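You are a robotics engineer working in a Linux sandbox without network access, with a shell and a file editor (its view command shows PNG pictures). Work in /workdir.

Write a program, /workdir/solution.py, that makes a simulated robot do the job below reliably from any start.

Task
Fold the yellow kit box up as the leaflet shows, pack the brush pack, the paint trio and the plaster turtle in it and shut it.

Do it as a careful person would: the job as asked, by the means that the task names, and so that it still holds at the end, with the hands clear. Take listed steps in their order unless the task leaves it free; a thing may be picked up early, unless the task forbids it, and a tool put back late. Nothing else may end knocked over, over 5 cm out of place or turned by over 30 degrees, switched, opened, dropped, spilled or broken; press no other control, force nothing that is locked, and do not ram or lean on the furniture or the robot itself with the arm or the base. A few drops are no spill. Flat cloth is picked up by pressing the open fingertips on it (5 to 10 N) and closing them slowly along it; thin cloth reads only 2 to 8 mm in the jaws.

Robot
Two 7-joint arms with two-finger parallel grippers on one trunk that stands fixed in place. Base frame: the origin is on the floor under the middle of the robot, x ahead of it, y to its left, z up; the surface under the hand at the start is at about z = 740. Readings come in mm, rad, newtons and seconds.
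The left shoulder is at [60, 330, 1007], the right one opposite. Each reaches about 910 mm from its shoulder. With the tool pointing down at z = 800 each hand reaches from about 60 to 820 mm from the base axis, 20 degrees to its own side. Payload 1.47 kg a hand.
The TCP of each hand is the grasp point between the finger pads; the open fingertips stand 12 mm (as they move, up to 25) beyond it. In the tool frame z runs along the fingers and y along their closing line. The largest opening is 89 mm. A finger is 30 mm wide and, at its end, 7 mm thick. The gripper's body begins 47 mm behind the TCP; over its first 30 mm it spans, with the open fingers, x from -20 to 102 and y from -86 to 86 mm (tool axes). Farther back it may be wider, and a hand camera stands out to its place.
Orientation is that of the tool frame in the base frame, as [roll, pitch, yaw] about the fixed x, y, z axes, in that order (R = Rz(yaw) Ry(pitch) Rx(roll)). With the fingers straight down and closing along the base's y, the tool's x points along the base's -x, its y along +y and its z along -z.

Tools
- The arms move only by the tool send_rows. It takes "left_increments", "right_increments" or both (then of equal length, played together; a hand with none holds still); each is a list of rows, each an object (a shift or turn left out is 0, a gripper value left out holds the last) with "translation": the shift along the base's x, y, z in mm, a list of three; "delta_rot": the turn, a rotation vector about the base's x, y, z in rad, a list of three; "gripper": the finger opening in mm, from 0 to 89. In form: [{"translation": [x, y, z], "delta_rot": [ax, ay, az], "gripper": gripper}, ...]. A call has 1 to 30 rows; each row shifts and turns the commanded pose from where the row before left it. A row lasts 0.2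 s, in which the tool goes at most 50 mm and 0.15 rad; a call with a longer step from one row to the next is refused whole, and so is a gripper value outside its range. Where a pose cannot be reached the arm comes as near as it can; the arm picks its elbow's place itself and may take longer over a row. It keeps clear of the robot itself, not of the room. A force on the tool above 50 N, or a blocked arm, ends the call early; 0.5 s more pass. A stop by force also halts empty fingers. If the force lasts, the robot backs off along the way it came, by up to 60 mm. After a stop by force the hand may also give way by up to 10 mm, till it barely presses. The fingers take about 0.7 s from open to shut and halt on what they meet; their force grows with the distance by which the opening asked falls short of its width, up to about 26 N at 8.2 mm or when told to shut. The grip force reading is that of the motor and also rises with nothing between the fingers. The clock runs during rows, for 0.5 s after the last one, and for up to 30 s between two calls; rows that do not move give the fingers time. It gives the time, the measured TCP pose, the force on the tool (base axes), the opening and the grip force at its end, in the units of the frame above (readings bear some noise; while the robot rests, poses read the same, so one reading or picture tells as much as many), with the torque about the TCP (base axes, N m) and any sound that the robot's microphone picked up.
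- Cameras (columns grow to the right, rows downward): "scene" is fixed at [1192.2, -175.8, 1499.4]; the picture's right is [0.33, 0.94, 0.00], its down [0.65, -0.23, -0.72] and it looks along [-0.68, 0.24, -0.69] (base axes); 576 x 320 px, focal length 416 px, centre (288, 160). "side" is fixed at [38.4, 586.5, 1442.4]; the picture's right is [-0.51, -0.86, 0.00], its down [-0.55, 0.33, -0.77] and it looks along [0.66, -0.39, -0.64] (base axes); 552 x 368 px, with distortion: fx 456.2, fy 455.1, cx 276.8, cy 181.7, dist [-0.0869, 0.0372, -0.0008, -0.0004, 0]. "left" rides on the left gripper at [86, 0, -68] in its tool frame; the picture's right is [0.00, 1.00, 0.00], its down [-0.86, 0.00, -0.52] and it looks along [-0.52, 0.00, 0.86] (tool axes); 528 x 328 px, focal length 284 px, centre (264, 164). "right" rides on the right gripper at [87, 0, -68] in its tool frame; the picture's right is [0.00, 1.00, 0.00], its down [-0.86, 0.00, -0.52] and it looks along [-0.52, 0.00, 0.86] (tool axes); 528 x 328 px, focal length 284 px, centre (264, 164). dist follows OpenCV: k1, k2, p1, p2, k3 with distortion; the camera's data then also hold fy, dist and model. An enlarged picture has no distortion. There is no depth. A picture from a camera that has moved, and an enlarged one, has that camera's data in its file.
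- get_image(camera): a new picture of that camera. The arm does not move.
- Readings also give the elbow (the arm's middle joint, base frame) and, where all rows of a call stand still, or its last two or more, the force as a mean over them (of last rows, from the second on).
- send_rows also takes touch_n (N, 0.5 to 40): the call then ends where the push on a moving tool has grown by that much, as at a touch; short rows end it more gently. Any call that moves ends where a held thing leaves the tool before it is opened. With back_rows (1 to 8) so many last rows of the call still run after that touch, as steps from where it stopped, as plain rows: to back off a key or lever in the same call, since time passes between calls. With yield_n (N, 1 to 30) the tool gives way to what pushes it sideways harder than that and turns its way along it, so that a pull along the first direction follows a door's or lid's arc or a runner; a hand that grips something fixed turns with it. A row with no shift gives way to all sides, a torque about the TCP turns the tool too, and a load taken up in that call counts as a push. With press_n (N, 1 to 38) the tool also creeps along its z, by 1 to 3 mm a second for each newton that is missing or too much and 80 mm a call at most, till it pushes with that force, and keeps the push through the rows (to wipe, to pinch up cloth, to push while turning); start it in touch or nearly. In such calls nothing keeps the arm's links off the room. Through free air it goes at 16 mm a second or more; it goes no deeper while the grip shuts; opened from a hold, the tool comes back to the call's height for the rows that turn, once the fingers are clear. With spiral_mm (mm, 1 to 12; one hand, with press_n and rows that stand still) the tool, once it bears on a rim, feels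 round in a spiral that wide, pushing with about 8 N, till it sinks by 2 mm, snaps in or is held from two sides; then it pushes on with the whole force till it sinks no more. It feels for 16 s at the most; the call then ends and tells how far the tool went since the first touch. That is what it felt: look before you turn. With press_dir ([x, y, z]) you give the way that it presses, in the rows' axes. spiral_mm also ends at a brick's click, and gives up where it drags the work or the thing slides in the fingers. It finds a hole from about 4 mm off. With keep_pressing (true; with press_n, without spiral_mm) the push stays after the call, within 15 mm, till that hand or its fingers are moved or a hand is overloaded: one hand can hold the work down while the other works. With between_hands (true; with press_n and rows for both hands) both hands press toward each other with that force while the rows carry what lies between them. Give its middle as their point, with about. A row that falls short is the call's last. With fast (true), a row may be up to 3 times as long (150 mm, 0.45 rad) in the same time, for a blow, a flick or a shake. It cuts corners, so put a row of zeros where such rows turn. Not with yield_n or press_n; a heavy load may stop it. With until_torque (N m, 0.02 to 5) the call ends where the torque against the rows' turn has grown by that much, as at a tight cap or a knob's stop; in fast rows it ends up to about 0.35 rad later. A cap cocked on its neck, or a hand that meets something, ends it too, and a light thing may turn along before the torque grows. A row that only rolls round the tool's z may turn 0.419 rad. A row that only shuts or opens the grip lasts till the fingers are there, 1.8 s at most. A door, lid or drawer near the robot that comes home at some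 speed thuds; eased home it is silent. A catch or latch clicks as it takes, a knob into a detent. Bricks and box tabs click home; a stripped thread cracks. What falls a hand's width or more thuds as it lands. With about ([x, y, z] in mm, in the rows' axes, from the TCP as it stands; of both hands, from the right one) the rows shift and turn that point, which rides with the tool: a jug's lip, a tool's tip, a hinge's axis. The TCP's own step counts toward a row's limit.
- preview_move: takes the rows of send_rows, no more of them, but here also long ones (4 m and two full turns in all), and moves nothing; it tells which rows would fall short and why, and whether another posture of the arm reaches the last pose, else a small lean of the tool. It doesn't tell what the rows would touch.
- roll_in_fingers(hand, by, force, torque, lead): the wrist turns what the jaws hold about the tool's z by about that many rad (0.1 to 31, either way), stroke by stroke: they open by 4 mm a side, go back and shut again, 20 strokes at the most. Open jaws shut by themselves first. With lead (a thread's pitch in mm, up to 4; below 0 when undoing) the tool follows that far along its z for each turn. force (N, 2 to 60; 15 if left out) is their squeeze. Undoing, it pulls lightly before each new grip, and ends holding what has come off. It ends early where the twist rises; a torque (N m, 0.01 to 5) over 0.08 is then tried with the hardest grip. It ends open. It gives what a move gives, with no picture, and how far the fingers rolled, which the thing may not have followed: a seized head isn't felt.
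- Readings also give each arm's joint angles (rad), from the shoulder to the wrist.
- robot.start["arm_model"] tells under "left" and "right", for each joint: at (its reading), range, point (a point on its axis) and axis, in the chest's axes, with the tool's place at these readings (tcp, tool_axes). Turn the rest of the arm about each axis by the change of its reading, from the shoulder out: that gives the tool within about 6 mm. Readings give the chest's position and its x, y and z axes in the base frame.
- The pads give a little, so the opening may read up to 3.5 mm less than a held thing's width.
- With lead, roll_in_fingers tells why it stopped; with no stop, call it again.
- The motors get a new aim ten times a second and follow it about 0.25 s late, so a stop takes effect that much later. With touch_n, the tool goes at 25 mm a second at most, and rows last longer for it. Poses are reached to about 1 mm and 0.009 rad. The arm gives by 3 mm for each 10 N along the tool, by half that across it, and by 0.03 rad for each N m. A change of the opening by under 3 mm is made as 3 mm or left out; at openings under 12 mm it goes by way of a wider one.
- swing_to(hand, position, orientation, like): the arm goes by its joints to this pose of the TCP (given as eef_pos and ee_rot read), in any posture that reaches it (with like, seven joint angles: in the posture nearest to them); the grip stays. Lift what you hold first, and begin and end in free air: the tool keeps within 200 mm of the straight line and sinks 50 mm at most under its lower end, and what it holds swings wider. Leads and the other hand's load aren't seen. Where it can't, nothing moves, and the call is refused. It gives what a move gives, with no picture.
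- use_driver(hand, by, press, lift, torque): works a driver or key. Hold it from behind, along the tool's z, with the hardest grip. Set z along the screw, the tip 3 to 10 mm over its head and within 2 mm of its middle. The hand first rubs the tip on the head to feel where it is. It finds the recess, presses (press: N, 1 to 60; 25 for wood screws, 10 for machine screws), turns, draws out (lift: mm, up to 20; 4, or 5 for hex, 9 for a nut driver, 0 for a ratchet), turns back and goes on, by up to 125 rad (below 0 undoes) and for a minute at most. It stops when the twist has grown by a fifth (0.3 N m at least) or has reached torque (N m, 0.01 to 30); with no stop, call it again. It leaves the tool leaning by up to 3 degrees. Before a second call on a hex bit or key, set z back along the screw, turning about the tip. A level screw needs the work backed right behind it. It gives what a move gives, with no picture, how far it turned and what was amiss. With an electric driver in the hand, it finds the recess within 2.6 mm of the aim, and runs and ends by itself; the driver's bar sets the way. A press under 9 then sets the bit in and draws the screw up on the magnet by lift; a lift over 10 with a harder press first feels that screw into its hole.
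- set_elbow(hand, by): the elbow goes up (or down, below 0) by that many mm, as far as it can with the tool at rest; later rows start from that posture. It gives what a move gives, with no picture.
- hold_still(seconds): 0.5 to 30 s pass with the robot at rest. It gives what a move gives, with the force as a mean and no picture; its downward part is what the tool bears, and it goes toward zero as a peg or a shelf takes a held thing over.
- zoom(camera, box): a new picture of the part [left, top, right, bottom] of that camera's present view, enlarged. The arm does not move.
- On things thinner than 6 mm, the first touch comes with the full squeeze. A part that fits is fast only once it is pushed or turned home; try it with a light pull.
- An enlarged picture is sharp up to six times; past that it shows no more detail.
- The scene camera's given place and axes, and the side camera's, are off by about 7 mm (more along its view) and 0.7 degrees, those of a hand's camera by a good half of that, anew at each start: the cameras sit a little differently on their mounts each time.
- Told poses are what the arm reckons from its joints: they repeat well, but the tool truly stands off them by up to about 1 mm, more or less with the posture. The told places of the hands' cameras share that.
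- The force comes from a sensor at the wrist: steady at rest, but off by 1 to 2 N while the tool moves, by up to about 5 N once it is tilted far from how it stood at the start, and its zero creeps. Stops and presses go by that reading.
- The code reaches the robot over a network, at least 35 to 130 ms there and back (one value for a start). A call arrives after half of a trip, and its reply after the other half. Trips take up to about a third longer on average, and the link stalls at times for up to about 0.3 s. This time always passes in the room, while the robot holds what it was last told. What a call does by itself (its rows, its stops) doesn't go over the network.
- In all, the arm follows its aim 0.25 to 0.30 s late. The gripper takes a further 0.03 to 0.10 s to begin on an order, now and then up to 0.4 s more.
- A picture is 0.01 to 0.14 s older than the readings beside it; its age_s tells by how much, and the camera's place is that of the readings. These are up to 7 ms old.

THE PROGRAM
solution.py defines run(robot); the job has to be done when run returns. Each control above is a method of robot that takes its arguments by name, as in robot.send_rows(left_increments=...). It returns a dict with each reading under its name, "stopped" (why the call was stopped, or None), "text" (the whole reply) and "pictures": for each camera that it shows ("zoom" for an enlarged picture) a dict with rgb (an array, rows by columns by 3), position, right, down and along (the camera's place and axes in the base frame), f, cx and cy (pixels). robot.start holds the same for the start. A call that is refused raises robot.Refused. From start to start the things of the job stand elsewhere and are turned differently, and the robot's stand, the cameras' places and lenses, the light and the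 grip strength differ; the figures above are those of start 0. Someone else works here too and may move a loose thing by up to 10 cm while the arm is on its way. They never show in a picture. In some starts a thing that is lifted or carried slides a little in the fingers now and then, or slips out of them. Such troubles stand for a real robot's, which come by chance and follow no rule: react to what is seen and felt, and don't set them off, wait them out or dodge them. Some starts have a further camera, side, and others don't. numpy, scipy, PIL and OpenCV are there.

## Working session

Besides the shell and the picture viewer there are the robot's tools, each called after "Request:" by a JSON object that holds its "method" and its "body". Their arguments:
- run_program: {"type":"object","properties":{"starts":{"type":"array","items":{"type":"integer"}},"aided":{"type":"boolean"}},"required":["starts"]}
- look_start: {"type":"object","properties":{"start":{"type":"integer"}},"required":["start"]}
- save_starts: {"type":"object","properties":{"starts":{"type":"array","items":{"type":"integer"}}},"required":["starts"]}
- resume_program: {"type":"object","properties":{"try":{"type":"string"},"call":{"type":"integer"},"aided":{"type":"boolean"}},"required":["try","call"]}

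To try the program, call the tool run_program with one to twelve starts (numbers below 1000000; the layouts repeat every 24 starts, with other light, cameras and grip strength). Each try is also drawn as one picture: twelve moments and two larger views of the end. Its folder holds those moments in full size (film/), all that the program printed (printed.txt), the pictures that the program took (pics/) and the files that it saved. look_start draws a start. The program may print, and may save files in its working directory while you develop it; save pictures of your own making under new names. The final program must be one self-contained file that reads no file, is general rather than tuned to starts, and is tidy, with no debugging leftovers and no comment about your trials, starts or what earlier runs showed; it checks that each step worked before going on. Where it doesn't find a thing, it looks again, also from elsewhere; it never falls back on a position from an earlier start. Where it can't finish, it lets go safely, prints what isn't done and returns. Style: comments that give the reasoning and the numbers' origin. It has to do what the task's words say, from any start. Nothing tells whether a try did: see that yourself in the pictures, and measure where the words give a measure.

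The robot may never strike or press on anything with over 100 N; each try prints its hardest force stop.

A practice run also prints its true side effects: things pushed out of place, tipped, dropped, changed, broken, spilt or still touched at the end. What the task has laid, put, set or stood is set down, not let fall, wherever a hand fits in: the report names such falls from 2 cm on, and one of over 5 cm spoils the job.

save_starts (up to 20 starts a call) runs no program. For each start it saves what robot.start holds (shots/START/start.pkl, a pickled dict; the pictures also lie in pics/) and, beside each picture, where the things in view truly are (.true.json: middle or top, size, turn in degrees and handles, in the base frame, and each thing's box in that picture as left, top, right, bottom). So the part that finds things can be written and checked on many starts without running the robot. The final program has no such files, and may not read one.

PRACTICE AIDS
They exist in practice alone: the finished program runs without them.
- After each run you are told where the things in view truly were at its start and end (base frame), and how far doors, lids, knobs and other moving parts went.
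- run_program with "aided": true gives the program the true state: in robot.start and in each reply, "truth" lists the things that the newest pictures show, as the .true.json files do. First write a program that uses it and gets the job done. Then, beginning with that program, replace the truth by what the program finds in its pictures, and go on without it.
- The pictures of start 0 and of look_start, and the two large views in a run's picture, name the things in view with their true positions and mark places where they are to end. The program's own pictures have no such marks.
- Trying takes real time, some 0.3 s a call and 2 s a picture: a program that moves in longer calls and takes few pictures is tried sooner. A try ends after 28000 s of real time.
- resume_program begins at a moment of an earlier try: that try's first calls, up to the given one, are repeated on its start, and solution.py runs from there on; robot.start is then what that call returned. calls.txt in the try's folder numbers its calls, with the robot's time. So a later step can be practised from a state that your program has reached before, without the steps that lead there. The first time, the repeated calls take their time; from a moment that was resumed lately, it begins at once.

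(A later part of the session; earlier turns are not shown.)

Request:
{"method": "run_program", "body": {"starts": [64,58,70,57], "aided": true}}

```text
start 64: the program ran to its end; ended at 287 s after 182 calls; force stops 0; side effects: kit box is still touched; picture: runs/056_start64/film.png
truly, at the start (base frame, mm): yellow kit box middle [406.0, -30.0, 741.0], turned -116.0 degrees; brush pack middle [619.0, -242.0, 748.0], turned 68.0 degrees; yellow kit box inside top [410.0, -32.0, 742.0], turned -116.0 degrees; paint trio middle [474.0, -299.0, 749.0], turned -92.0 degrees; plaster turtle middle [383.0, 315.0, 749.0], turned -20.0 degrees; yellow kit box right back ear middle [427.0, -164.0, 741.0], turned to 0.0 degrees (shut 90.0, open 0.0); yellow kit box right lid wing middle [504.0, -194.0, 741.0], turned to 0.0 degrees (shut 90.0, open 0.0); yellow kit box right wall top middle [340.0, -164.0, 741.0], turned to 0.0 degrees (shut 90.0, open 0.0); yellow kit box right outer wall middle [353.0, -137.0, 741.0], turned to -0.0 degrees (shut 90.0, open 0.0); yellow kit box right inner wall middle [327.0, -190.0, 741.0], turned to 0.0 degrees (shut 90.0, open 0.0); yellow kit box left front ear middle [386.0, 104.0, 741.0], turned to -0.0 degrees (shut 90.0, open 0.0); yellow kit box back wall middle [478.0, -66.0, 741.0], turned to -0.0 degrees (shut 90.0, open 0.0); yellow kit box left outer wall middle [459.0, 77.0, 741.0], turned to -0.0 degrees (shut 90.0, open 0.0); yellow kit box left wall top middle [473.0, 104.0, 741.0], turned to 0.0 degrees (shut 90.0, open 0.0); yellow kit box lid middle [549.0, -101.0, 741.0], turned to -0.0 degrees (shut 90.0, open 0.0); yellow kit box left inner wall middle [486.0, 130.0, 741.0], turned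 to 0.0 degrees (shut 90.0, open 0.0)
truly, at the end (base frame, mm): yellow kit box middle [435.0, 0.0, 741.0], turned 87.0 degrees; brush pack middle [559.0, -440.0, 748.0], turned -180.0 degrees; yellow kit box inside top [431.0, 0.0, 742.0], turned 87.0 degrees; paint trio middle [550.0, -359.0, 749.0], turned 0.0 degrees; plaster turtle middle [383.0, 315.0, 749.0], turned -20.0 degrees; yellow kit box right outer wall middle [441.0, 119.0, 741.0], turned to 0.0 degrees (shut 90.0, open 0.0); yellow kit box back wall middle [368.0, 3.0, 765.0], turned to 58.0 degrees (shut 90.0, open 0.0); yellow kit box right back ear middle [375.0, 114.0, 763.0], turned to 0.3 degrees (shut 90.0, open 0.0); yellow kit box front wall middle [515.0, -4.0, 741.0], turned to 0.0 degrees (shut 90.0, open 0.0); yellow kit box right front ear middle [519.0, 107.0, 741.0], turned to 0.3 degrees (shut 90.0, open 0.0); yellow kit box right wall top middle [443.0, 149.0, 741.0], turned to 0.9 degrees (shut 90.0, open 0.0); yellow kit box right inner wall middle [444.0, 179.0, 742.0], turned to 0.1 degrees (shut 90.0, open 0.0); yellow kit box lid middle [327.0, 5.0, 832.0], turned to 0.7 degrees (shut 90.0, open 0.0); yellow kit box right lid wing middle [332.0, 109.0, 833.0], turned to 0.7 degrees (shut 90.0, open 0.0); yellow kit box left outer wall middle [429.0, -119.0, 741.0], turned to 0.8 degrees (shut 90.0, open 0.0); yellow kit box left back ear middle [364.0, -108.0, 763.0], turned to 0.2 degrees (shut 90.0, open 0.0)
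truly, parts that move: yellow kit box right back ear turns from 90 (shut) to 0 (open) degrees: 0 at the start, 0 to 0.4 on the way, 0.3 at the end; yellow kit box right lid wing turns from 90 (shut) to 0 (open) degrees: 0 at the start, -0.1 to 0.8 on the way, 0.7 at the end; yellow kit box right wall top turns from 90 (shut) to 0 (open) degrees: 0 at the start, -0.1 to 2.5 on the way, 0.9 at the end; yellow kit box right outer wall turns from 90 (shut) to 0 (open) degrees: -0 at the start, -0.2 to 0.1 on the way, 0 at the end; yellow kit box right inner wall turns from 90 (shut) to 0 (open) degrees: 0 at the start, 0 to 0.1 on the way, 0.1 at the end; yellow kit box left front ear turns from 90 (shut) to 0 (open) degrees: -0 at the start, -0.1 to 0.6 on the way, 0.6 at the end; yellow kit box back wall turns from 90 (shut) to 0 (open) degrees: -0 at the start, -0.1 to 114.8 on the way, 58 at the end; yellow kit box left outer wall turns from 90 (shut) to 0 (open) degrees: -0 at the start, -0 to 0.8 on the way, 0.8 at the end
ERR 3 raising the front and back walls ['raise_walls:1195', 'pry_front:799', 'expect:785'] Trouble('the crease front stands at -1 degrees only')

start 58: the program ran to its end; ended at 586 s after 363 calls; force stops 0; side effects: none; picture: runs/056_start58/film.png
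truly, at the start (base frame, mm): yellow kit box middle [506.0, -190.0, 741.0], turned -74.0 degrees; brush pack middle [835.0, -331.0, 748.0], turned -36.0 degrees; yellow kit box inside top [510.0, -189.0, 742.0], turned -74.0 degrees; paint trio middle [675.0, -371.0, 749.0], turned 92.0 degrees; plaster turtle middle [628.0, 143.0, 749.0], turned 177.0 degrees; yellow kit box right front ear middle [461.0, -318.0, 741.0], turned to -0.0 degrees (shut 90.0, open 0.0); yellow kit box left inner wall middle [457.0, -18.0, 741.0], turned to 0.0 degrees (shut 90.0, open 0.0); yellow kit box left wall top middle [465.0, -46.0, 741.0], turned to 0.0 degrees (shut 90.0, open 0.0); yellow kit box front wall middle [429.0, -212.0, 741.0], turned to 0.0 degrees (shut 90.0, open 0.0); yellow kit box right outer wall middle [538.0, -304.0, 741.0], turned to -0.0 degrees (shut 90.0, open 0.0); yellow kit box right wall top middle [547.0, -333.0, 741.0], turned to 0.0 degrees (shut 90.0, open 0.0); yellow kit box right inner wall middle [555.0, -362.0, 741.0], turned to 0.0 degrees (shut 90.0, open 0.0); yellow kit box left outer wall middle [473.0, -75.0, 741.0], turned to -0.0 degrees (shut 90.0, open 0.0); yellow kit box left front ear middle [400.0, -104.0, 741.0], turned to -0.0 degrees (shut 90.0, open 0.0); yellow kit box left back ear middle [551.0, -62.0, 741.0], turned to 0.0 degrees (shut 90.0, open 0.0); yellow kit box right back ear middle [611.0, -275.0, 741.0], turned to 0.0 degrees (shut 90.0, open 0.0)
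truly, at the end (base frame, mm): yellow kit box middle [501.0, 5.0, 741.0], turned 91.0 degrees; brush pack middle [524.0, 23.0, 750.0], turned -89.0 degrees; yellow kit box inside top [497.0, 5.0, 742.0], turned 91.0 degrees; paint trio middle [596.0, -437.0, 749.0], turned 180.0 degrees; plaster turtle middle [550.0, 327.0, 749.0], turned -180.0 degrees; yellow kit box tuck flap middle [449.0, 4.0, 924.0], turned to 3.8 degrees (shut 90.0, open 0.0); yellow kit box right lid wing middle [446.0, 107.0, 849.0], turned to 0.6 degrees (shut 90.0, open 0.0); yellow kit box left lid wing middle [450.0, -99.0, 849.0], turned to 0.2 degrees (shut 90.0, open 0.0); yellow kit box right wall top middle [499.0, 94.0, 797.0], turned to 90.9 degrees (shut 90.0, open 0.0); yellow kit box left wall top middle [503.0, -83.0, 797.0], turned to 94.8 degrees (shut 90.0, open 0.0); yellow kit box lid middle [448.0, 4.0, 848.0], turned to 0.1 degrees (shut 90.0, open 0.0); yellow kit box right front ear middle [529.0, 95.0, 768.0], turned to 89.4 degrees (shut 90.0, open 0.0); yellow kit box left front ear middle [533.0, -83.0, 768.0], turned to 89.5 degrees (shut 90.0, open 0.0); yellow kit box right outer wall middle [499.0, 96.0, 769.0], turned to 89.5 degrees (shut 90.0, open 0.0); yellow kit box right inner wall middle [499.0, 91.0, 769.0], turned to 88.4 degrees (shut 90.0, open 0.0); yellow kit box left outer wall middle [503.0, -86.0, 769.0], turned to 89.6 degrees (shut 90.0, open 0.0)
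truly, parts that move: yellow kit box right front ear turns from 90 (shut) to 0 (open) degrees: -0 at the start, -27.5 to 157.4 on the way, 89.4 at the end; yellow kit box left inner wall turns from 90 (shut) to 0 (open) degrees: 0 at the start, -0.1 to 103.1 on the way, 85.5 at the end; yellow kit box left wall top turns from 90 (shut) to 0 (open) degrees: 0 at the start, -4.4 to 101.6 on the way, 94.8 at the end; yellow kit box front wall turns from 90 (shut) to 0 (open) degrees: 0 at the start, 0 to 153.1 on the way, 89.2 at the end; yellow kit box right outer wall turns from 90 (shut) to 0 (open) degrees: -0 at the start, -0.8 to 90.5 on the way, 89.5 at the end; yellow kit box right wall top turns from 90 (shut) to 0 (open) degrees: 0 at the start, -4.6 to 99.5 on the way, 90.9 at the end; yellow kit box right inner wall turns from 90 (shut) to 0 (open) degrees: 0 at the start, 0 to 96.6 on the way, 88.4 at the end; yellow kit box left outer wall turns from 90 (shut) to 0 (open) degrees: -0 at the start, -0.1 to 90.5 on the way, 89.6 at the end
ERR 7 packing the brush pack ['<lambda>:1256', 'pack:1172', 'hover:1059', 'search:531'] Trouble('the brush pack was not found')

start 70: the program ran to its end; ended at 575 s after 346 calls; force stops 0; side effects: none; picture: runs/056_start70/film.png
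truly, at the start (base frame, mm): yellow kit box middle [626.0, -76.0, 741.0], turned -71.0 degrees; brush pack middle [650.0, -423.0, 748.0], turned -122.0 degrees; yellow kit box inside top [630.0, -75.0, 742.0], turned -71.0 degrees; paint trio middle [504.0, -266.0, 749.0], turned -59.0 degrees; plaster turtle middle [587.0, 248.0, 749.0], turned -142.0 degrees; yellow kit box left inner wall middle [568.0, 94.0, 741.0], turned to 0.0 degrees (shut 90.0, open 0.0); yellow kit box left front ear middle [516.0, 4.0, 741.0], turned to -0.0 degrees (shut 90.0, open 0.0); yellow kit box left wall top middle [578.0, 65.0, 741.0], turned to 0.0 degrees (shut 90.0, open 0.0); yellow kit box left outer wall middle [588.0, 37.0, 741.0], turned to -0.0 degrees (shut 90.0, open 0.0); yellow kit box left back ear middle [664.0, 54.0, 741.0], turned to 0.0 degrees (shut 90.0, open 0.0); yellow kit box front wall middle [550.0, -102.0, 741.0], turned to 0.0 degrees (shut 90.0, open 0.0); yellow kit box right front ear middle [587.0, -206.0, 741.0], turned to -0.0 degrees (shut 90.0, open 0.0); yellow kit box back wall middle [702.0, -50.0, 741.0], turned to -0.0 degrees (shut 90.0, open 0.0); yellow kit box left lid wing middle [745.0, 73.0, 741.0], turned to 0.0 degrees (shut 90.0, open 0.0); yellow kit box right outer wall middle [664.0, -189.0, 741.0], turned to -0.0 degrees (shut 90.0, open 0.0); yellow kit box right wall top middle [674.0, -218.0, 741.0], turned to 0.0 degrees (shut 90.0, open 0.0)
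truly, at the end (base frame, mm): yellow kit box middle [500.0, 2.0, 741.0], turned 89.0 degrees; brush pack middle [524.0, 15.0, 750.0], turned -91.0 degrees; yellow kit box inside top [496.0, 2.0, 742.0], turned 89.0 degrees; paint trio middle [559.0, -332.0, 749.0], turned 0.0 degrees; plaster turtle middle [550.0, 328.0, 749.0], turned -180.0 degrees; yellow kit box tuck flap middle [447.0, 3.0, 924.0], turned to 4.0 degrees (shut 90.0, open 0.0); yellow kit box right lid wing middle [448.0, 106.0, 849.0], turned to 0.6 degrees (shut 90.0, open 0.0); yellow kit box left lid wing middle [445.0, -100.0, 849.0], turned to -1.1 degrees (shut 90.0, open 0.0); yellow kit box right wall top middle [501.0, 91.0, 797.0], turned to 95.4 degrees (shut 90.0, open 0.0); yellow kit box left wall top middle [499.0, -86.0, 797.0], turned to 95.5 degrees (shut 90.0, open 0.0); yellow kit box lid middle [447.0, 3.0, 848.0], turned to -0.6 degrees (shut 90.0, open 0.0); yellow kit box right front ear middle [531.0, 91.0, 767.0], turned to 89.5 degrees (shut 90.0, open 0.0); yellow kit box left front ear middle [529.0, -87.0, 767.0], turned to 89.5 degrees (shut 90.0, open 0.0); yellow kit box right outer wall middle [501.0, 93.0, 769.0], turned to 89.5 degrees (shut 90.0, open 0.0); yellow kit box left outer wall middle [499.0, -89.0, 769.0], turned to 89.6 degrees (shut 90.0, open 0.0); yellow kit box right inner wall middle [501.0, 88.0, 769.0], turned to 83.9 degrees (shut 90.0, open 0.0)
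truly, parts that move: yellow kit box left inner wall turns from 90 (shut) to 0 (open) degrees: 0 at the start, -3.1 to 101.7 on the way, 84.8 at the end; yellow kit box left front ear turns from 90 (shut) to 0 (open) degrees: -0 at the start, -30.6 to 160.6 on the way, 89.5 at the end; yellow kit box left wall top turns from 90 (shut) to 0 (open) degrees: 0 at the start, -2.9 to 101.6 on the way, 95.5 at the end; yellow kit box left outer wall turns from 90 (shut) to 0 (open) degrees: -0 at the start, -0.1 to 90.5 on the way, 89.6 at the end; yellow kit box left back ear turns from 90 (shut) to 0 (open) degrees: 0 at the start, -38 to 161.9 on the way, 89.5 at the end; yellow kit box front wall turns from 90 (shut) to 0 (open) degrees: 0 at the start, -0.2 to 154 on the way, 89.6 at the end; yellow kit box right front ear turns from 90 (shut) to 0 (open) degrees: -0 at the start, -30.6 to 161.7 on the way, 89.5 at the end; yellow kit box back wall turns from 90 (shut) to 0 (open) degrees: -0 at the start, -0.5 to 155.2 on the way, 89.6 at the end
ERR 7 packing the brush pack ['<lambda>:1256', 'pack:1172', 'hover:1059', 'search:531'] Trouble('the brush pack was not found')

start 57: the program ran to its end; ended at 289 s after 182 calls; force stops 0; side effects: kit box is still touched; picture: runs/056_start57/film.png
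truly, at the start (base frame, mm): yellow kit box middle [532.0, -116.0, 741.0], turned -87.0 degrees; brush pack middle [695.0, -331.0, 748.0], turned 130.0 degrees; yellow kit box inside top [536.0, -116.0, 742.0], turned -87.0 degrees; paint trio middle [701.0, -184.0, 751.0], turned -114.0 degrees; plaster turtle middle [614.0, 262.0, 749.0], turned -45.0 degrees; yellow kit box right front ear middle [460.0, -231.0, 741.0], turned to -0.0 degrees (shut 90.0, open 0.0); yellow kit box front wall middle [453.0, -120.0, 741.0], turned to -0.0 degrees (shut 90.0, open 0.0); yellow kit box right outer wall middle [539.0, -235.0, 741.0], turned to 0.0 degrees (shut 90.0, open 0.0); yellow kit box right wall top middle [540.0, -265.0, 741.0], turned to 0.0 degrees (shut 90.0, open 0.0); yellow kit box right inner wall middle [542.0, -295.0, 741.0], turned to 0.0 degrees (shut 90.0, open 0.0); yellow kit box left front ear middle [448.0, -9.0, 741.0], turned to -0.0 degrees (shut 90.0, open 0.0); yellow kit box right back ear middle [616.0, -223.0, 741.0], turned to 0.0 degrees (shut 90.0, open 0.0); yellow kit box back wall middle [612.0, -112.0, 741.0], turned to -0.0 degrees (shut 90.0, open 0.0); yellow kit box left inner wall middle [523.0, 63.0, 741.0], turned to -0.0 degrees (shut 90.0, open 0.0); yellow kit box left wall top middle [524.0, 33.0, 741.0], turned to -0.0 degrees (shut 90.0, open 0.0); yellow kit box left outer wall middle [526.0, 3.0, 741.0], turned to -0.0 degrees (shut 90.0, open 0.0)
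truly, at the end (base frame, mm): yellow kit box middle [504.0, 0.0, 741.0], turned 88.0 degrees; brush pack middle [558.0, -373.0, 748.0], turned 180.0 degrees; yellow kit box inside top [500.0, 0.0, 742.0], turned 88.0 degrees; paint trio middle [555.0, -453.0, 749.0], turned -180.0 degrees; plaster turtle middle [557.0, 327.0, 749.0], turned -99.0 degrees; yellow kit box right outer wall middle [508.0, 119.0, 741.0], turned to 0.0 degrees (shut 90.0, open 0.0); yellow kit box back wall middle [437.0, 2.0, 765.0], turned to 57.6 degrees (shut 90.0, open 0.0); yellow kit box front wall middle [584.0, -3.0, 741.0], turned to 0.0 degrees (shut 90.0, open 0.0); yellow kit box right front ear middle [586.0, 108.0, 741.0], turned to 0.6 degrees (shut 90.0, open 0.0); yellow kit box right back ear middle [442.0, 113.0, 763.0], turned to 0.3 degrees (shut 90.0, open 0.0); yellow kit box right wall top middle [509.0, 149.0, 741.0], turned to 0.9 degrees (shut 90.0, open 0.0); yellow kit box right inner wall middle [510.0, 179.0, 742.0], turned to -0.0 degrees (shut 90.0, open 0.0); yellow kit box right lid wing middle [398.0, 107.0, 833.0], turned to 0.7 degrees (shut 90.0, open 0.0); yellow kit box lid middle [395.0, 3.0, 831.0], turned to 0.6 degrees (shut 90.0, open 0.0); yellow kit box left outer wall middle [500.0, -119.0, 741.0], turned to 0.8 degrees (shut 90.0, open 0.0); yellow kit box left front ear middle [579.0, -114.0, 741.0], turned to 0.7 degrees (shut 90.0, open 0.0)
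truly, parts that move: yellow kit box right front ear turns from 90 (shut) to 0 (open) degrees: -0 at the start, -0.1 to 0.6 on the way, 0.6 at the end; yellow kit box front wall turns from 90 (shut) to 0 (open) degrees: -0 at the start, -0 to 0.8 on the way, 0 at the end; yellow kit box right outer wall turns from 90 (shut) to 0 (open) degrees: 0 at the start, -0.2 to 0.3 on the way, 0 at the end; yellow kit box right wall top turns from 90 (shut) to 0 (open) degrees: 0 at the start, 0 to 2.8 on the way, 0.9 at the end; yellow kit box right inner wall turns from 90 (shut) to 0 (open) degrees: 0 at the start, 0 to 0 on the way, -0 at the end; yellow kit box left front ear turns from 90 (shut) to 0 (open) degrees: -0 at the start, -0.1 to 0.7 on the way, 0.7 at the end; yellow kit box right back ear turns from 90 (shut) to 0 (open) degrees: 0 at the start, 0 to 0.3 on the way, 0.3 at the end; yellow kit box back wall turns from 90 (shut) to 0 (open) degrees: -0 at the start, -0.1 to 115.1 on the way, 57.6 at the end
ERR 3 raising the front and back walls ['raise_walls:1195', 'pry_front:799', 'expect:785'] Trouble('the crease front stands at 0 degrees only')
```

```bash
cd /workdir; grep -E "^==|seen|ERR|STOP|HEARD|pinched|press|bearings|calib" runs/056_start58/notes.txt | cut -c1-215 | sed -E 's/np.float64//g'
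```

```text
== 0 finding the blank and the things (call 0)
22 t33 calibrated [0.  0.  0.  0.  0.  0.1 0.3 0.1 0.3 0. ] |  box=506,-190,0,-164,0
22 t33 bearings {1: array([ 1. , -1.8,  0.4,  0.2, -0. , -0. ]), -1: array([-0.7,  1.4,  7.7,  0.1,  0.2, -0.1])} 404.0 834.0 |  box=506,-190,0,-164,0
== 1 making room (call 22)
   STOP 32 stopped in row 12 (right hand): the held thing left the tool; the commanded pose is now the measured one
== 2 squaring the blank (call 62)
65 t92 seen [ 505.8 -189.  -164.1] ERR[-0.2  1.  -0.1] moved[-0.2  0.3 -0. ]  n=344 stray=0.001 |  box=506,-190,0,-164,0
67 t96 press [-1.4  3.4  6.2] [-2.8 -0.6  7. ] 0.0 |  box=506,-190,0,-164,0
72 t105 seen [ 548.9  -26.7 -164.5] ERR[-0.1  1.3 -0.5] moved[  5.3 -15.2  -0.4]  n=350 stray=0.001 |  box=549,-28,0,-164,0
74 t109 press [-1.4  1.2  4.3] [-3.1 -1.7  7.9] 88.0 |  box=549,-28,0,-164,0
79 t118 seen [ 615.7   16.3 -110.2] ERR[-0.3  0.3 -0.2] moved[ 27.3  47.2 -33.6]  n=253 stray=0.002 |  box=616,16,0,-110,0
81 t121 press [-1.6  1.7  5.4] [-2.3 -1.4  5.2] 0.0 |  box=617,16,0,-110,0
86 t127 seen [ 575.5  -38.1 -109.6] ERR[-0.5  0.9  0.4] moved[16.  11.3  0.6]  n=277 stray=0.002 |  box=576,-39,0,-110,0
88 t131 press [-1.5  0.7  4.7] [-2.5 -1.6  5.8] 74.6 |  box=576,-39,0,-110,0
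93 t141 seen [614.1 -20.7 -63.3] ERR[ 0.1  0.3 -0.3] moved[  5.7  13.4 -28.3]  n=324 stray=0.003 |  box=614,-21,0,-63,0
95 t144 press [-1.6  0.8  4.2] [-2.3 -2.3  6.3] 68.3 |  box=614,-21,0,-63,0
100 t153 seen [627.3  -0.4 -15.3] ERR[ 0.3  0.6 -0.3] moved[ 11.5   6.  -20.3]  n=333 stray=0.000 |  box=627,-1,0,-15,0
102 t156 press [-2.1  1.9  4.2] [-1.9 -1.8  4.9] 20.3 |  box=628,-1,0,-15,0
107 t162 seen [666.3  -2.6  -3.6] ERR[ 0.3  0.4 -0.6] moved[-17.5   3.7  -8.6]  n=396 stray=0.002 |  box=666,-3,0,-3,0
109 t166 press [-0.5  1.4  3.3] [-2.2 -1.3  4.5] 8.6 |  box=667,-3,0,-3,0
114 t171 seen [686.6   3.1   1.7] ERR[-0.4  1.1 -0.3] moved[-7.2 -0.6 -3.3]  n=349 stray=0.002 |  box=687,2,0,2,0
== 3 raising the front and back walls (call 114)
120 t179 seen [686.2   2.6   1.8] ERR[-0.8  0.6 -0.2] moved[-0.5 -0.5  0.2] tuck=-1 n=231 stray=0.001 |  box=687,2,0,2,0
127 t193 pinched [ 2.7 -0.2  1. ] 2.0 | tuck=77 box=687,2,0,2,0
139 t216 seen [512.1  -1.3   0.2] ERR[ 1.1 -0.3  0.2] moved[ 2.1 -1.3  0.2] back=60 tuck=5 lid=1 n=193 stray=0.001 | back=59 tuck=5 Lt=2 box=511,-1,0,0,0
145 t222 seen [509.2   0.6   0.8] ERR[ 0.2 -0.4 -0.2] moved[-2.9  1.8  0.6] front=1 back=58 tuck=3 lid=1 n=196 stray=0.000 | back=58 box=509,1,0,1,0
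154 t236 seen [508.2   1.6  -0.2] ERR[ 1.2  0.6 -0.2] moved[-1.   1.  -0.9] front=22 back=57 tuck=3 lid=1 n=197 stray=0.000 | front=22 back=57 box=507,1,0,0,0
161 t244 seen [504.8   3.5  -0.1] ERR[ 0.8  0.5 -0.1] moved[-3.4  2.   0.1] front=23 back=57 tuck=3 lid=0 n=207 stray=0.000 | front=22 back=56 Li=2 box=504,3,0,0,0
177 t284 seen [504.    2.8  -0.1] ERR[ 0.  -0.2 -0.1] moved[-0.7 -0.7 -0.1] front=91 back=93 tuck=2 lid=-0 n=129 stray=0.001 | front=90 back=92 tuck=4 Lfe=-11 Lbe=-16 Lt=-2 Li=2 box=504,3,0,0,0
== 4 folding the ears in (call 179)
184 t294 seen [501.8   4.8   0.3] ERR[-0.2 -0.2  0.3] moved[-2.3  2.   0.4] front=90 back=94 tuck=3 lid=-1 n=109 stray=0.001 | front=90 back=92 Lfe=-11 Lbe=-16 Rfe=-11 box=502,5,0,0,0
196 t323 seen [503.2   4.   -0.1] ERR[ 0.2 -0.  -0.1] moved[ 1.5 -0.8 -0.4] Rfe=90 Rbe=90 front=84 back=82 tuck=31 lid=1 n=158 stray=0.004 | front=83 back=81 Lfe=-11 Lbe=-16 Rfe=90 Rbe=91 box=503,4,0,0,0
204 t334 seen [499.7   6.9  -0.1] ERR[-1.3  0.9 -0.1] moved[-3.6  3.   0.1] Rfe=90 Rbe=90 front=83 back=83 tuck=3 lid=-1 n=104 stray=0.002 | front=83 back=82 Lfe=-11 Rfe=90 Rbe=91 box=501,6,0,0,0
216 t362 seen [500.1   6.9   0.1] ERR[-0.9  1.9  0.1] moved[ 0.4 -0.1  0.1] Lfe=90 Lbe=90 Rfe=90 Rbe=90 front=83 back=81 tuck=4 lid=-1 n=159 stray=0.000 | front=83 back=80 Lfe=90 Lbe=90 Rfe=90 Rbe=91 box=501,5,0,0,0
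== 5 locking the first side wall (call 221)
223 t378 seen [498.1   6.9   0.5] ERR[-1.9  1.9 -0.5] moved[-2.  -0.   0.5] Li=-4 Lfe=89 Lbe=90 Rfe=90 Rbe=90 front=90 back=95 tuck=6 lid=-4 n=163 stray=0.000 | front=90 back=91 Lfe=89 Rfe=90 Rbe=90 box=500,5,0,1,0
230 t394 pinched [ 1.4 -1.6 -0.3] 2.0 | front=90 back=91 Lfe=89 Lbe=90 Lo=8 Lt=13 Li=56 Rfe=90 Rbe=90 box=500,5,0,1,0
   STOP 245 stopped in row 8 (left hand): the held thing left the tool; the commanded pose is now the measured one
   HEARD 247 click, click
253 t429 seen [498.5   5.9   1.1] ERR[-1.5  0.9  0.1] moved[ 0.4 -1.   0.5] Rfe=90 Rbe=90 front=88 back=91 tuck=2 lid=-2 n=147 stray=0.002 | front=88 back=89 Rfe=90 Rbe=90 box=500,5,0,1,0
== 6 locking the second side wall (call 255)
257 t433 seen [497.5   4.8   1. ] ERR[-0.5  0.8 -0. ] moved[-1.  -1.1 -0.1] Rfe=90 Rbe=90 front=90 back=89 tuck=1 lid=0 n=204 stray=0.000 | front=88 tuck=4 Rfe=90 Rbe=90 box=498,4,0,1,0
262 t440 seen [497.1   3.7   1.3] ERR[-0.9 -0.3  0.3] moved[-0.5 -1.1  0.3] Ri=4 Rfe=89 Rbe=89 front=89 back=90 tuck=2 lid=-0 n=161 stray=0.000 | front=88 back=89 Rfe=90 box=498,4,0,1,0
269 t456 pinched [1.4 1.2 0.1] 2.0 | front=88 Rfe=90 Rbe=90 Ro=8 Rt=13 Ri=56 box=498,4,0,1,0
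   HEARD 292 click, click
298 t504 seen [500.    4.    1.2] ERR[1.  0.  0.2] moved[ 2.9  0.3 -0. ] front=91 back=90 tuck=3 lid=-0 n=149 stray=0.000 | front=89 back=89 box=499,4,0,1,0
== 7 packing the brush pack (call 300)
303 t513 seen [495.6   6.6   1.2] ERR[-0.4  1.6  0.2] moved[-4.4  2.5  0. ] front=89 back=89 tuck=2 lid=1 n=280 stray=0.000 | front=89 back=89 tuck=4 box=496,5,0,1,0
329 t553 seen [500.6   6.    1.3] ERR[-0.4  1.   0.3] moved[ 5.  -0.5  0.1] front=90 back=89 tuck=2 lid=1 n=257 stray=0.000 | front=89 back=89 tuck=4 box=501,5,0,1,0
ERR 7 packing the brush pack ['<lambda>:1256', 'pack:1172', 'hover:1059', 'search:531'] Trouble('the brush pack was not found')
```

```bash
cd /workdir && for s in 64 57 58 70; do echo "# $s"; sed -n '/let go/,$p' runs/056_start$s/notes.txt | grep -E "hold|down|at edge|lifting|seen" | head -11 | cut -c1-150; done; sed -n '/^== 7/,$p' runs/056_start58/notes.txt | cut -c1-200
```

```text
# 64
140 t224 seen [439.1  -2.8   0. ] ERR[-0.9 -2.8  0. ] moved[-0.9 -2.8  0. ] back=61 tuck=37 lid=-0 n=197 stray=0.001 | back=60 tuck=5 Lt=2 box=440,0,0
144 t230 hold [ 0.   1.1 30.1] [-1.1  1.2 -1.3] | back=59 box=440,0,0,0,0
146 t231 seen [439.5  -2.    0.1] ERR[-0.5 -2.   0.1] moved[0.4 0.7 0.1] front=1 back=61 tuck=4 lid=-1 n=196 stray=0.000 | back=59 box=440,0,0,0,0
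149 t236 down -0.1 [-1.1 -0.1  1.9] | back=59 box=440,0,0,0,0
150 t238 at edge -0.1 [7.7 1.3 1.2] | back=59 box=440,0,0,0,0
151 t241 lifting [-0.5  0.1 -0.7] | back=59 box=439,0,0,-1,0
155 t245 seen [437.4  -1.6  -0.8] ERR[-1.6 -1.6  0.2] moved[-2.1  0.5 -0.9] front=0 back=61 tuck=3 lid=-1 n=199 stray=0.000 | back=59 box=439,0,0,-1,0
158 t250 down -0.4 [-0.9 -0.7  2. ] | back=59 box=439,0,0,-1,0
159 t252 at edge 0.5 [8.8 1.  1.1] | back=59 box=439,0,0,-1,0
160 t255 lifting [-0.6  0.2 -0.8] | back=58 box=438,0,0,-1,0
164 t259 seen [435.9  -1.4  -1.5] ERR[-2.1 -1.4 -0.5] moved[-1.5  0.2 -0.7] front=-0 back=60 tuck=4 lid=-1 n=199 stray=0.000 | back=58 box=438,0,0,-1,
# 57
140 t226 seen [509.8  -1.7  -0. ] ERR[ 0.8 -0.7 -0. ] moved[-0.2 -1.7 -0. ] back=61 tuck=33 lid=0 n=191 stray=0.001 | back=60 tuck=5 Lt=3 box=509,-1,0
144 t232 hold [ 1.   1.7 30.9] [ 0.2  1.9 -0.6] | back=58 box=508,0,0,0,0
146 t233 seen [507.9  -0.1   0.5] ERR[-0.1 -0.1  0.5] moved[-1.9  1.6  0.5] front=2 back=60 tuck=3 lid=-0 n=199 stray=0.000 | back=58 box=508,0,0,0,0
149 t239 down 0.7 [-0.9  0.1  2.8] | back=58 box=508,0,0,0,0
150 t241 at edge -0.5 [6.7 2.  1.6] | back=58 box=508,0,0,0,0
151 t244 lifting [-0.2  0.7 -0.1] | back=58 box=506,0,0,0,0
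155 t248 seen [507.   -0.4  -0.3] ERR[ 1.  -0.4 -0.3] moved[-0.9 -0.3 -0.8] front=0 back=59 tuck=4 lid=-0 n=204 stray=0.000 | back=58 box=506,0,0,0,0
158 t252 down 0.9 [-0.6  1.3  2.8] | back=58 box=506,0,0,0,0
159 t254 at edge -0.9 [5.6 1.6 1.6] | back=58 box=506,0,0,0,0
160 t257 lifting [-0.6  0.6 -0.2] | back=58 box=506,0,0,-1,0
164 t261 seen [506.3  -0.5  -0.7] ERR[ 0.3 -0.5  0.3] moved[-0.6 -0.1 -0.5] front=1 back=59 tuck=3 lid=-0 n=203 stray=0.000 | back=58 box=506,0,0,-1,0
# 58
139 t216 seen [512.1  -1.3   0.2] ERR[ 1.1 -0.3  0.2] moved[ 2.1 -1.3  0.2] back=60 tuck=5 lid=1 n=193 stray=0.001 | back=59 tuck=5 Lt=2 box=511,-1,0,
143 t221 hold [-0.1  0.5 29.6] [ 0.8  0.5 -0.4] | back=58 box=509,1,0,1,0
145 t222 seen [509.2   0.6   0.8] ERR[ 0.2 -0.4 -0.2] moved[-2.9  1.8  0.6] front=1 back=58 tuck=3 lid=1 n=196 stray=0.000 | back=58 box=509,1,0,1,0
148 t227 down 0.9 [-1.2  0.5  2.6] | back=58 box=509,1,0,1,0
149 t228 at edge -0.7 [6.7 0.6 2.8] | back=58 box=509,1,0,1,0
150 t232 lifting [ 3.9 -1.2  2.6] | front=53 back=57 box=507,1,0,0,0
154 t236 seen [508.2   1.6  -0.2] ERR[ 1.2  0.6 -0.2] moved[-1.   1.  -0.9] front=22 back=57 tuck=3 lid=1 n=197 stray=0.000 | front=22 back=57 box=507
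159 t243 hold [-0.2  0.7 27.6] [-0.  -0.3 -0.9] | front=22 back=56 box=504,3,0,0,0
161 t244 seen [504.8   3.5  -0.1] ERR[ 0.8  0.5 -0.1] moved[-3.4  2.   0.1] front=23 back=57 tuck=3 lid=0 n=207 stray=0.000 | front=22 back=56 Li=2 bo
177 t284 seen [504.    2.8  -0.1] ERR[ 0.  -0.2 -0.1] moved[-0.7 -0.7 -0.1] front=91 back=93 tuck=2 lid=-0 n=129 stray=0.001 | front=90 back=92 tuck=4
182 t293 hold [-4.9  2.8 30.6] [ 0.4  0.3 -0.6] | front=90 back=92 Lfe=-11 Lbe=-16 Rfe=-11 box=502,5,0,0,0
# 70
126 t199 seen [511.   -1.1   0.1] ERR[1.  0.9 0.1] moved[ 1.  -1.1  0.1] back=60 tuck=31 lid=1 n=195 stray=0.001 | back=60 tuck=5 Lt=2 box=510,-2,0,0,
130 t205 hold [ 0.   2.  30.6] [-0.6 -0.7 -0.5] | back=59 box=508,-1,0,1,0
132 t206 seen [509.1  -0.2   0.6] ERR[ 1.1  0.8 -0.4] moved[-1.9  1.   0.5] front=2 back=59 tuck=1 lid=1 n=195 stray=0.000 | back=59 box=508,-1,0,1,0
135 t211 down 0.4 [-0.6  0.7  3.8] | back=59 box=508,-1,0,1,0
136 t213 at edge -0.7 [7.1 1.4 4. ] | back=59 box=508,-1,0,1,0
137 t216 lifting [5.5 0.2 3.8] | front=52 back=58 box=507,-1,0,0,0
141 t220 seen [507.7  -0.4  -0.3] ERR[ 0.7  0.6 -0.3] moved[-1.4 -0.3 -0.9] front=23 back=59 tuck=2 lid=1 n=194 stray=0.001 | front=22 back=58 box=507
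146 t226 hold [-1.   2.6 27.7] [-0.   0.4 -0.8] | front=22 back=58 box=505,1,0,0,0
148 t227 seen [505.4   1.7  -0.3] ERR[ 0.4  0.7 -0.3] moved[-2.3  2.2  0. ] front=23 back=58 tuck=3 lid=1 n=200 stray=0.001 | front=22 back=58 box=505
164 t267 seen [505.    1.7  -0.5] ERR[ 0.   0.7 -0.5] moved[-0.4  0.  -0.2] front=91 back=94 tuck=6 lid=-3 n=140 stray=0.000 | front=90 back=92 tuck=4
169 t275 hold [-4.6  2.9 30. ] [ 1.   0.2 -0.9] | front=90 back=90 Lfe=-12 Lbe=-16 Rfe=-12 box=503,2,0,0,0
== 7 packing the brush pack (call 300)
303 t513 seen [495.6   6.6   1.2] ERR[-0.4  1.6  0.2] moved[-4.4  2.5  0. ] front=89 back=89 tuck=2 lid=1 n=280 stray=0.000 | front=89 back=89 tuck=4 box=496,5,0,1,0
306 t517 spot brush pack 0.76[ 835.2 -328.8]-36 true [835.0, -331.0, 748.0] -36.0 0 | tuck=4 box=496,5,0,1,0
308 t518 spot brush pack 0.73[ 833.7 -328.5]144 true [835.0, -331.0, 748.0] -36.0 0 | tuck=4 box=496,5,0,1,0
310 t522 gripped 22.8 24.3 [ 0.6 -1.4 -0.2] | tuck=4 box=496,5,0,1,0
311 t523 carried 22.8 [ 0.7 -1.3 -0.4] None | tuck=4 box=496,5,0,1,0
312 t525 carried 22.8 [ 0.9 -1.2 -0.7] None | front=89 box=496,5,0,1,0
313 t527 down 9.2  [ 0.9 -1.3  0. ] 22.8 | front=89 box=496,5,0,1,0
318 t533 spot brush pack 0.74[ 630.7 -339.1]-37 true [631.0, -340.0, 748.0] -37.0 0 | front=89 box=496,5,0,1,0
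320 t535 spot brush pack 0.71[ 629.7 -337.8]143 true [631.0, -340.0, 748.0] -37.0 0 | front=89 box=496,5,0,1,0
322 t539 gripped 21.6 22.1 [ 0.8 -0.8 -0.4] | front=89 box=496,5,0,1,0
323 t540 carried 21.6 [ 0.6 -0.6 -0.6] None | front=89 box=496,5,0,1,0
324 t544 carried 21.6 [ 0.6 -1.2 -0.6] None | front=89 back=89 box=496,5,0,1,0
325 t546 down 6.6 stopped in row 5 (right hand): [ 0.9 -1.2  0. ] 21.6 | front=89 back=89 box=497,5,0,1,0
329 t553 seen [500.6   6.    1.3] ERR[-0.4  1.   0.3] moved[ 5.  -0.5  0.1] front=90 back=89 tuck=2 lid=1 n=257 stray=0.000 | front=89 back=89 tuck=4 box=501,5,0,1,0
329 t553 spot brush pack  true [524.0, 23.0, 750.0] -89.0 0 | front=89 back=89 tuck=4 box=501,5,0,1,0
329 t553 packed brush pack [ 121.4 -346.6] 141.7 true [524.0, 23.0, 750.0] -89.0 0 | front=89 back=89 tuck=4 box=501,5,0,1,0
332 t557 spot brush pack  true [524.0, 23.0, 750.0] -89.0 0 | front=89 box=501,5,0,1,0
334 t559 spot brush pack  true [524.0, 23.0, 750.0] -89.0 0 |  box=501,5,0,1,0
345 t569 spot brush pack  true [524.0, 23.0, 750.0] -89.0 0 | tuck=4 box=501,5,0,1,0
354 t577 spot brush pack  true [524.0, 23.0, 750.0] -89.0 0 | tuck=4 box=501,5,0,1,0
363 t586 spot brush pack  true [524.0, 23.0, 750.0] -89.0 0 | tuck=4 box=501,5,0,1,0
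ERR 7 packing the brush pack ['<lambda>:1256', 'pack:1172', 'hover:1059', 'search:531'] Trouble('the brush pack was not found')
```

```bash
cd /workdir && sed -n '/^== 1/,/^== 2/p' runs/056_start58/notes.txt | cut -c1-170 | sed 's/|.*//'; grep -c STOP runs/056*/notes.txt; grep STOP runs/056_start{64,57,70}/notes.txt | cut -c1-150; ls runs/056_start58/pics | tr '\n' ' '; python3 - <<'E'
import cv2,numpy as np,glob
fs=[glob.glob(f'runs/056_start58/pics/{n:03d}_*.png')[0] for n in (65,145,177,216,298,329)]
ims=[cv2.imread(f) for f in fs]; cv2.imwrite('v/a.png',np.vstack([np.hstack(ims[:3]),np.hstack(ims[3:])]))
E
```

```text
== 1 making room (call 22)
24 t37 spot paint trio 0.57[ 673.3 -370.2]272 true [675.0, -371.0, 749.0] 92.0 0 
26 t41 spot paint trio 0.66[ 675.  -369.6]272 true [675.0, -371.0, 749.0] 92.0 0 
28 t42 spot paint trio 0.65[ 675.3 -369.4]272 true [675.0, -371.0, 749.0] 92.0 0 
30 t46 gripped 21.9 20.1 [-0.4  0.1  0.2] 
31 t47 carried 21.9 [-0.5 -0.1 -0.3] None 
   STOP 32 stopped in row 12 (right hand): the held thing left the tool; the commanded pose is now the measured one
32 t50 carried 12.4 [ 0.2  0.2 -0.2] stopped in row 12 (right hand): the held thing left the tool; the commanded pose is now the measured one 
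35 t52 spot paint trio 0.67[ 601.4 -423.7]349 true [603.0, -425.0, 749.0] 169.0 0 
37 t54 spot paint trio 0.66[ 601.7 -423.7]349 true [603.0, -425.0, 749.0] 169.0 0 
39 t55 spot paint trio 0.64[ 601.9 -423.7]349 true [603.0, -425.0, 749.0] 169.0 0 
41 t59 gripped 21.9 22.2 [ 0.2  0.3 -0.1] 
42 t60 carried 21.9 [ 0.3  0.2 -0.3] None 
43 t61 carried 21.9 [ 0.3  0.4 -0.2] None 
44 t63 down 7.1  [ 0.3  0.4 -0.2] 21.6 
48 t67 spot paint trio 0.66[ 594.1 -435.4]0 true [596.0, -437.0, 749.0] 180.0 0 
50 t70 spot plaster turtle 0.82[636.1 143.6]177 true [628.0, 143.0, 749.0] 177.0 0 
52 t73 spot plaster turtle 0.74[637.  143.6]177 true [628.0, 143.0, 749.0] 177.0 0 
54 t76 gripped 47.6 21.6 [-0.5  0.1 -0.5] 
55 t77 carried 47.6 [ 0.   0.1 -0.6] None 
56 t80 carried 47.6 [-0.2  0.4 -0.3] None 
57 t81 down 2.8  [-0.5  0.2 -0.5] 47.6 
61 t86 spot plaster turtle 0.81[558.3 327.6]180 true [550.0, 327.0, 749.0] -180.0 0 
== 2 squaring the blank (call 62)
runs/056_start57/notes.txt:0
runs/056_start58/notes.txt:2
runs/056_start64/notes.txt:1
runs/056_start70/notes.txt:1
runs/056_start64/notes.txt:   STOP 44 stopped in row 6 (right hand): the held thing left the tool; the commanded pose is now the measured one
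runs/056_start70/notes.txt:   STOP 233 stopped in row 4 (left hand): the held thing left the tool; the commanded pose is now the measured one
000_left.json 000_left.png 000_right.json 000_right.png 000_scene.json 000_scene.png 000_side.json 000_side.png 005_left.json 005_left.png 006_right.json 006_right.png 008_left.json 008_left.png 009_right.json 009_right.png 012_left.json 012_left.png 013_right.json 013_right.png 017_left.json 017_left.png 019_left.json 019_left.png 023_right.json 023_right.png 025_right.json 025_right.png 029_right.json 029_right.png 032_right.json 032_right.png 034_right.json 034_right.png 043_right.json 043_right.png 045_right.json 045_right.png 047_right.json 047_right.png 058_right.json 058_right.png 061_left.json 061_left.png 063_left.json 063_left.png 074_left.json 074_left.png 078_left.json 078_left.png 079_right.json 079_right.png 087_left.json 087_left.png 088_right.json 088_right.png 096_left.json 096_left.png 097_right.json 097_right.png 105_left.json 105_left.png 106_right.json 106_right.png 113_left.json 113_left.png 114_right.json 114_right.png 121_left.json 121_left.png 122_right.json 122_right.png 129_left.json 129_left.png 130_right.json 130_right.png 137_left.json 137_left.png 138_right.json 138_right.png 145_right.json 145_right.png 167_right.json 167_right.png 173_right.json 173_right.png 183_right.json 183_right.png 191_right.json 191_right.png 210_right.json 210_right.png 217_right.json 217_right.png 231_right.json 231_right.png 239_left.json 239_left.png 253_left.json 253_left.png 261_left.json 261_left.png 293_left.json 293_left.png 297_left.json 297_left.png 303_right.json 303_right.png 341_right.json 341_right.png 346_right.json 346_right.png 350_right.json 350_right.png 352_right.json 352_right.png 362_right.json 362_right.png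 364_right.json 364_right.png 374_right.json 374_right.png 377_right.json 377_right.png 379_right.json 379_right.png 383_left.json 383_left.png 384_right.json 384_right.png 386_left.json 386_left.png 387_right.json 387_right.png 389_left.json 389_left.png 390_right.json 390_right.png 392_left.json 392_left.png 393_right.json 393_right.png 395_left.json 395_left.png 396_right.json 396_right.png 399_left.json 399_left.png 400_right.json 400_right.png 402_left.json 402_left.png 403_right.json 403_right.png 405_left.json 405_left.png 406_right.json 406_right.png 408_left.json 408_left.png 409_right.json 409_right.png Traceback (most recent call last):
  File "<stdin>", line 2, in <module>
IndexError: list index out of range
```

View /workdir/v/a.png

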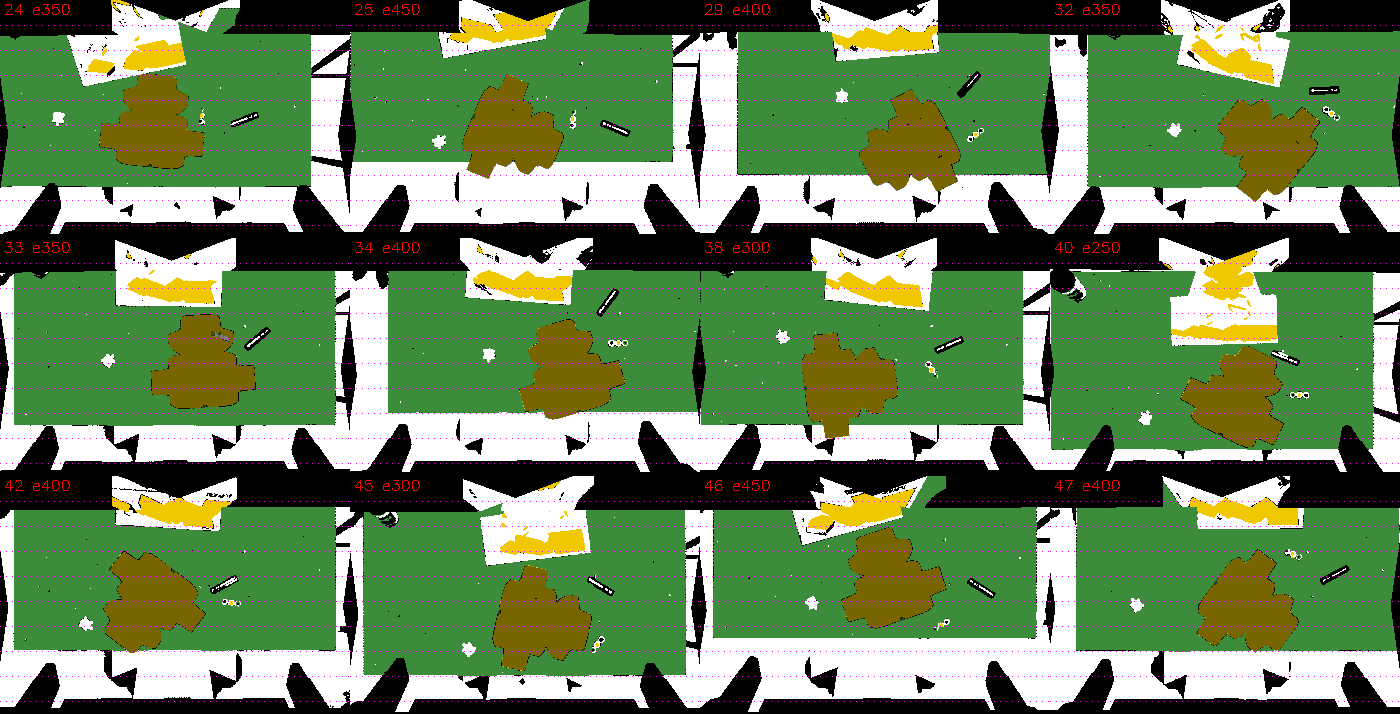

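```bash
cd /workdir && sed -n '1,3p;300,304p;328,330p' runs/056_start58/calls.txt | cut -c1-120; sed -n '/^== 1/,/^== 2/p' runs/056_start64/notes.txt | cut -c1-170 | sed 's/|.*//' | grep -B4 -A4 STOP; cat > vv.py <<'E'
import cv2,numpy as np,glob,sys
fs=[glob.glob(f'runs/{sys.argv[1]}*/pics/{int(n):03d}_*.png')[0] for n in sys.argv[2].split(',')]
ims=[cv2.imread(f) for f in fs]; c=min(3,len(ims)); ims+=[ims[0]*0]*(-len(ims)%c); cv2.imwrite('v/a.png',np.vstack([np.hstack(ims[i:i+c]) for i in range(0,len(ims),c)]))
E
python3 vv.py 056_start58 78,173,210,253,341,377
```

```text
1 3.9 s swing_to
2 7.5 s swing_to
3 8.3 s send_rows
300 507.5 s send_rows
301 509.7 s send_rows
302 512.7 s send_rows
303 512.8 s get_image
304 514.6 s send_rows
328 552.8 s send_rows
329 552.9 s get_image
330 554.8 s send_rows
39 t64 spot brush pack 0.74[ 617.  -243.3]68 true [619.0, -242.0, 748.0] 68.0 0 
41 t68 gripped 21.6 24.3 [-0.2  0.  -0.3] 
42 t69 carried 21.6 [-0.1  0.  -0.4] None 
43 t73 carried 21.6 [-0.1  0.2 -0.3] None 
   STOP 44 stopped in row 6 (right hand): the held thing left the tool; the commanded pose is now the measured one
44 t75 down 15.5 stopped in row 6 (right hand): [-0.6  0.5  1. ] 12.0 
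48 t80 spot brush pack 0.79[ 557.4 -439.8]0 true [559.0, -440.0, 748.0] -180.0 0 
== 2 squaring the blank (call 49)
```

View /workdir/v/a.png

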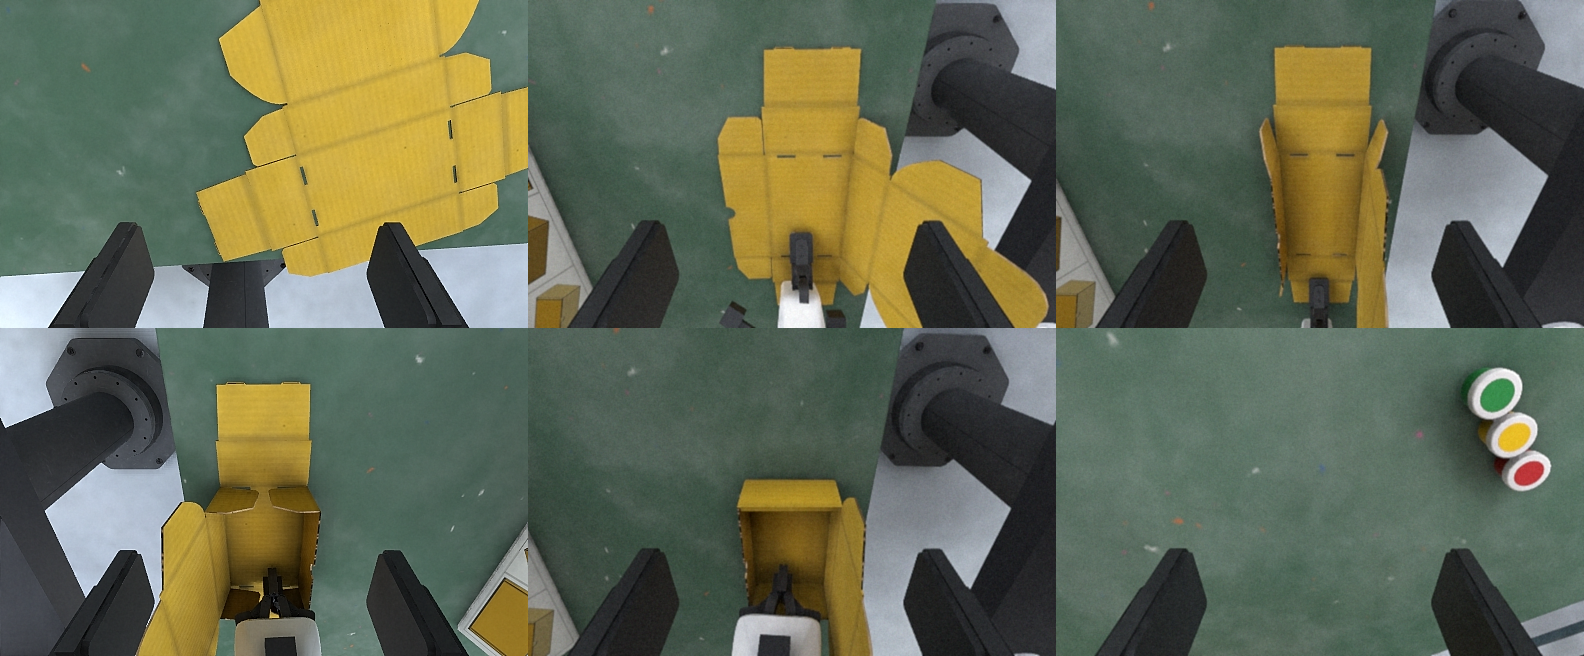

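```bash
cd /workdir && python3 vv.py 056_start58 346,374,303 && python3 - <<'E'
import cv2,numpy as np
im=cv2.imread('v/a.png'); cv2.imwrite('v/a.png',im); print(im[100:220:8,528+250,::-1])
E
```

```text
[[129  97  31]
 [118  87  29]
 [ 94  71  21]
 [118  93  30]
 [147 117  39]
 [146 115  40]
 [156 127  41]
 [156 126  42]
 [161 131  45]
 [153 124  43]
 [159 130  43]
 [153 122  37]
 [152 122  38]
 [153 126  46]
 [146 122  44]]
```

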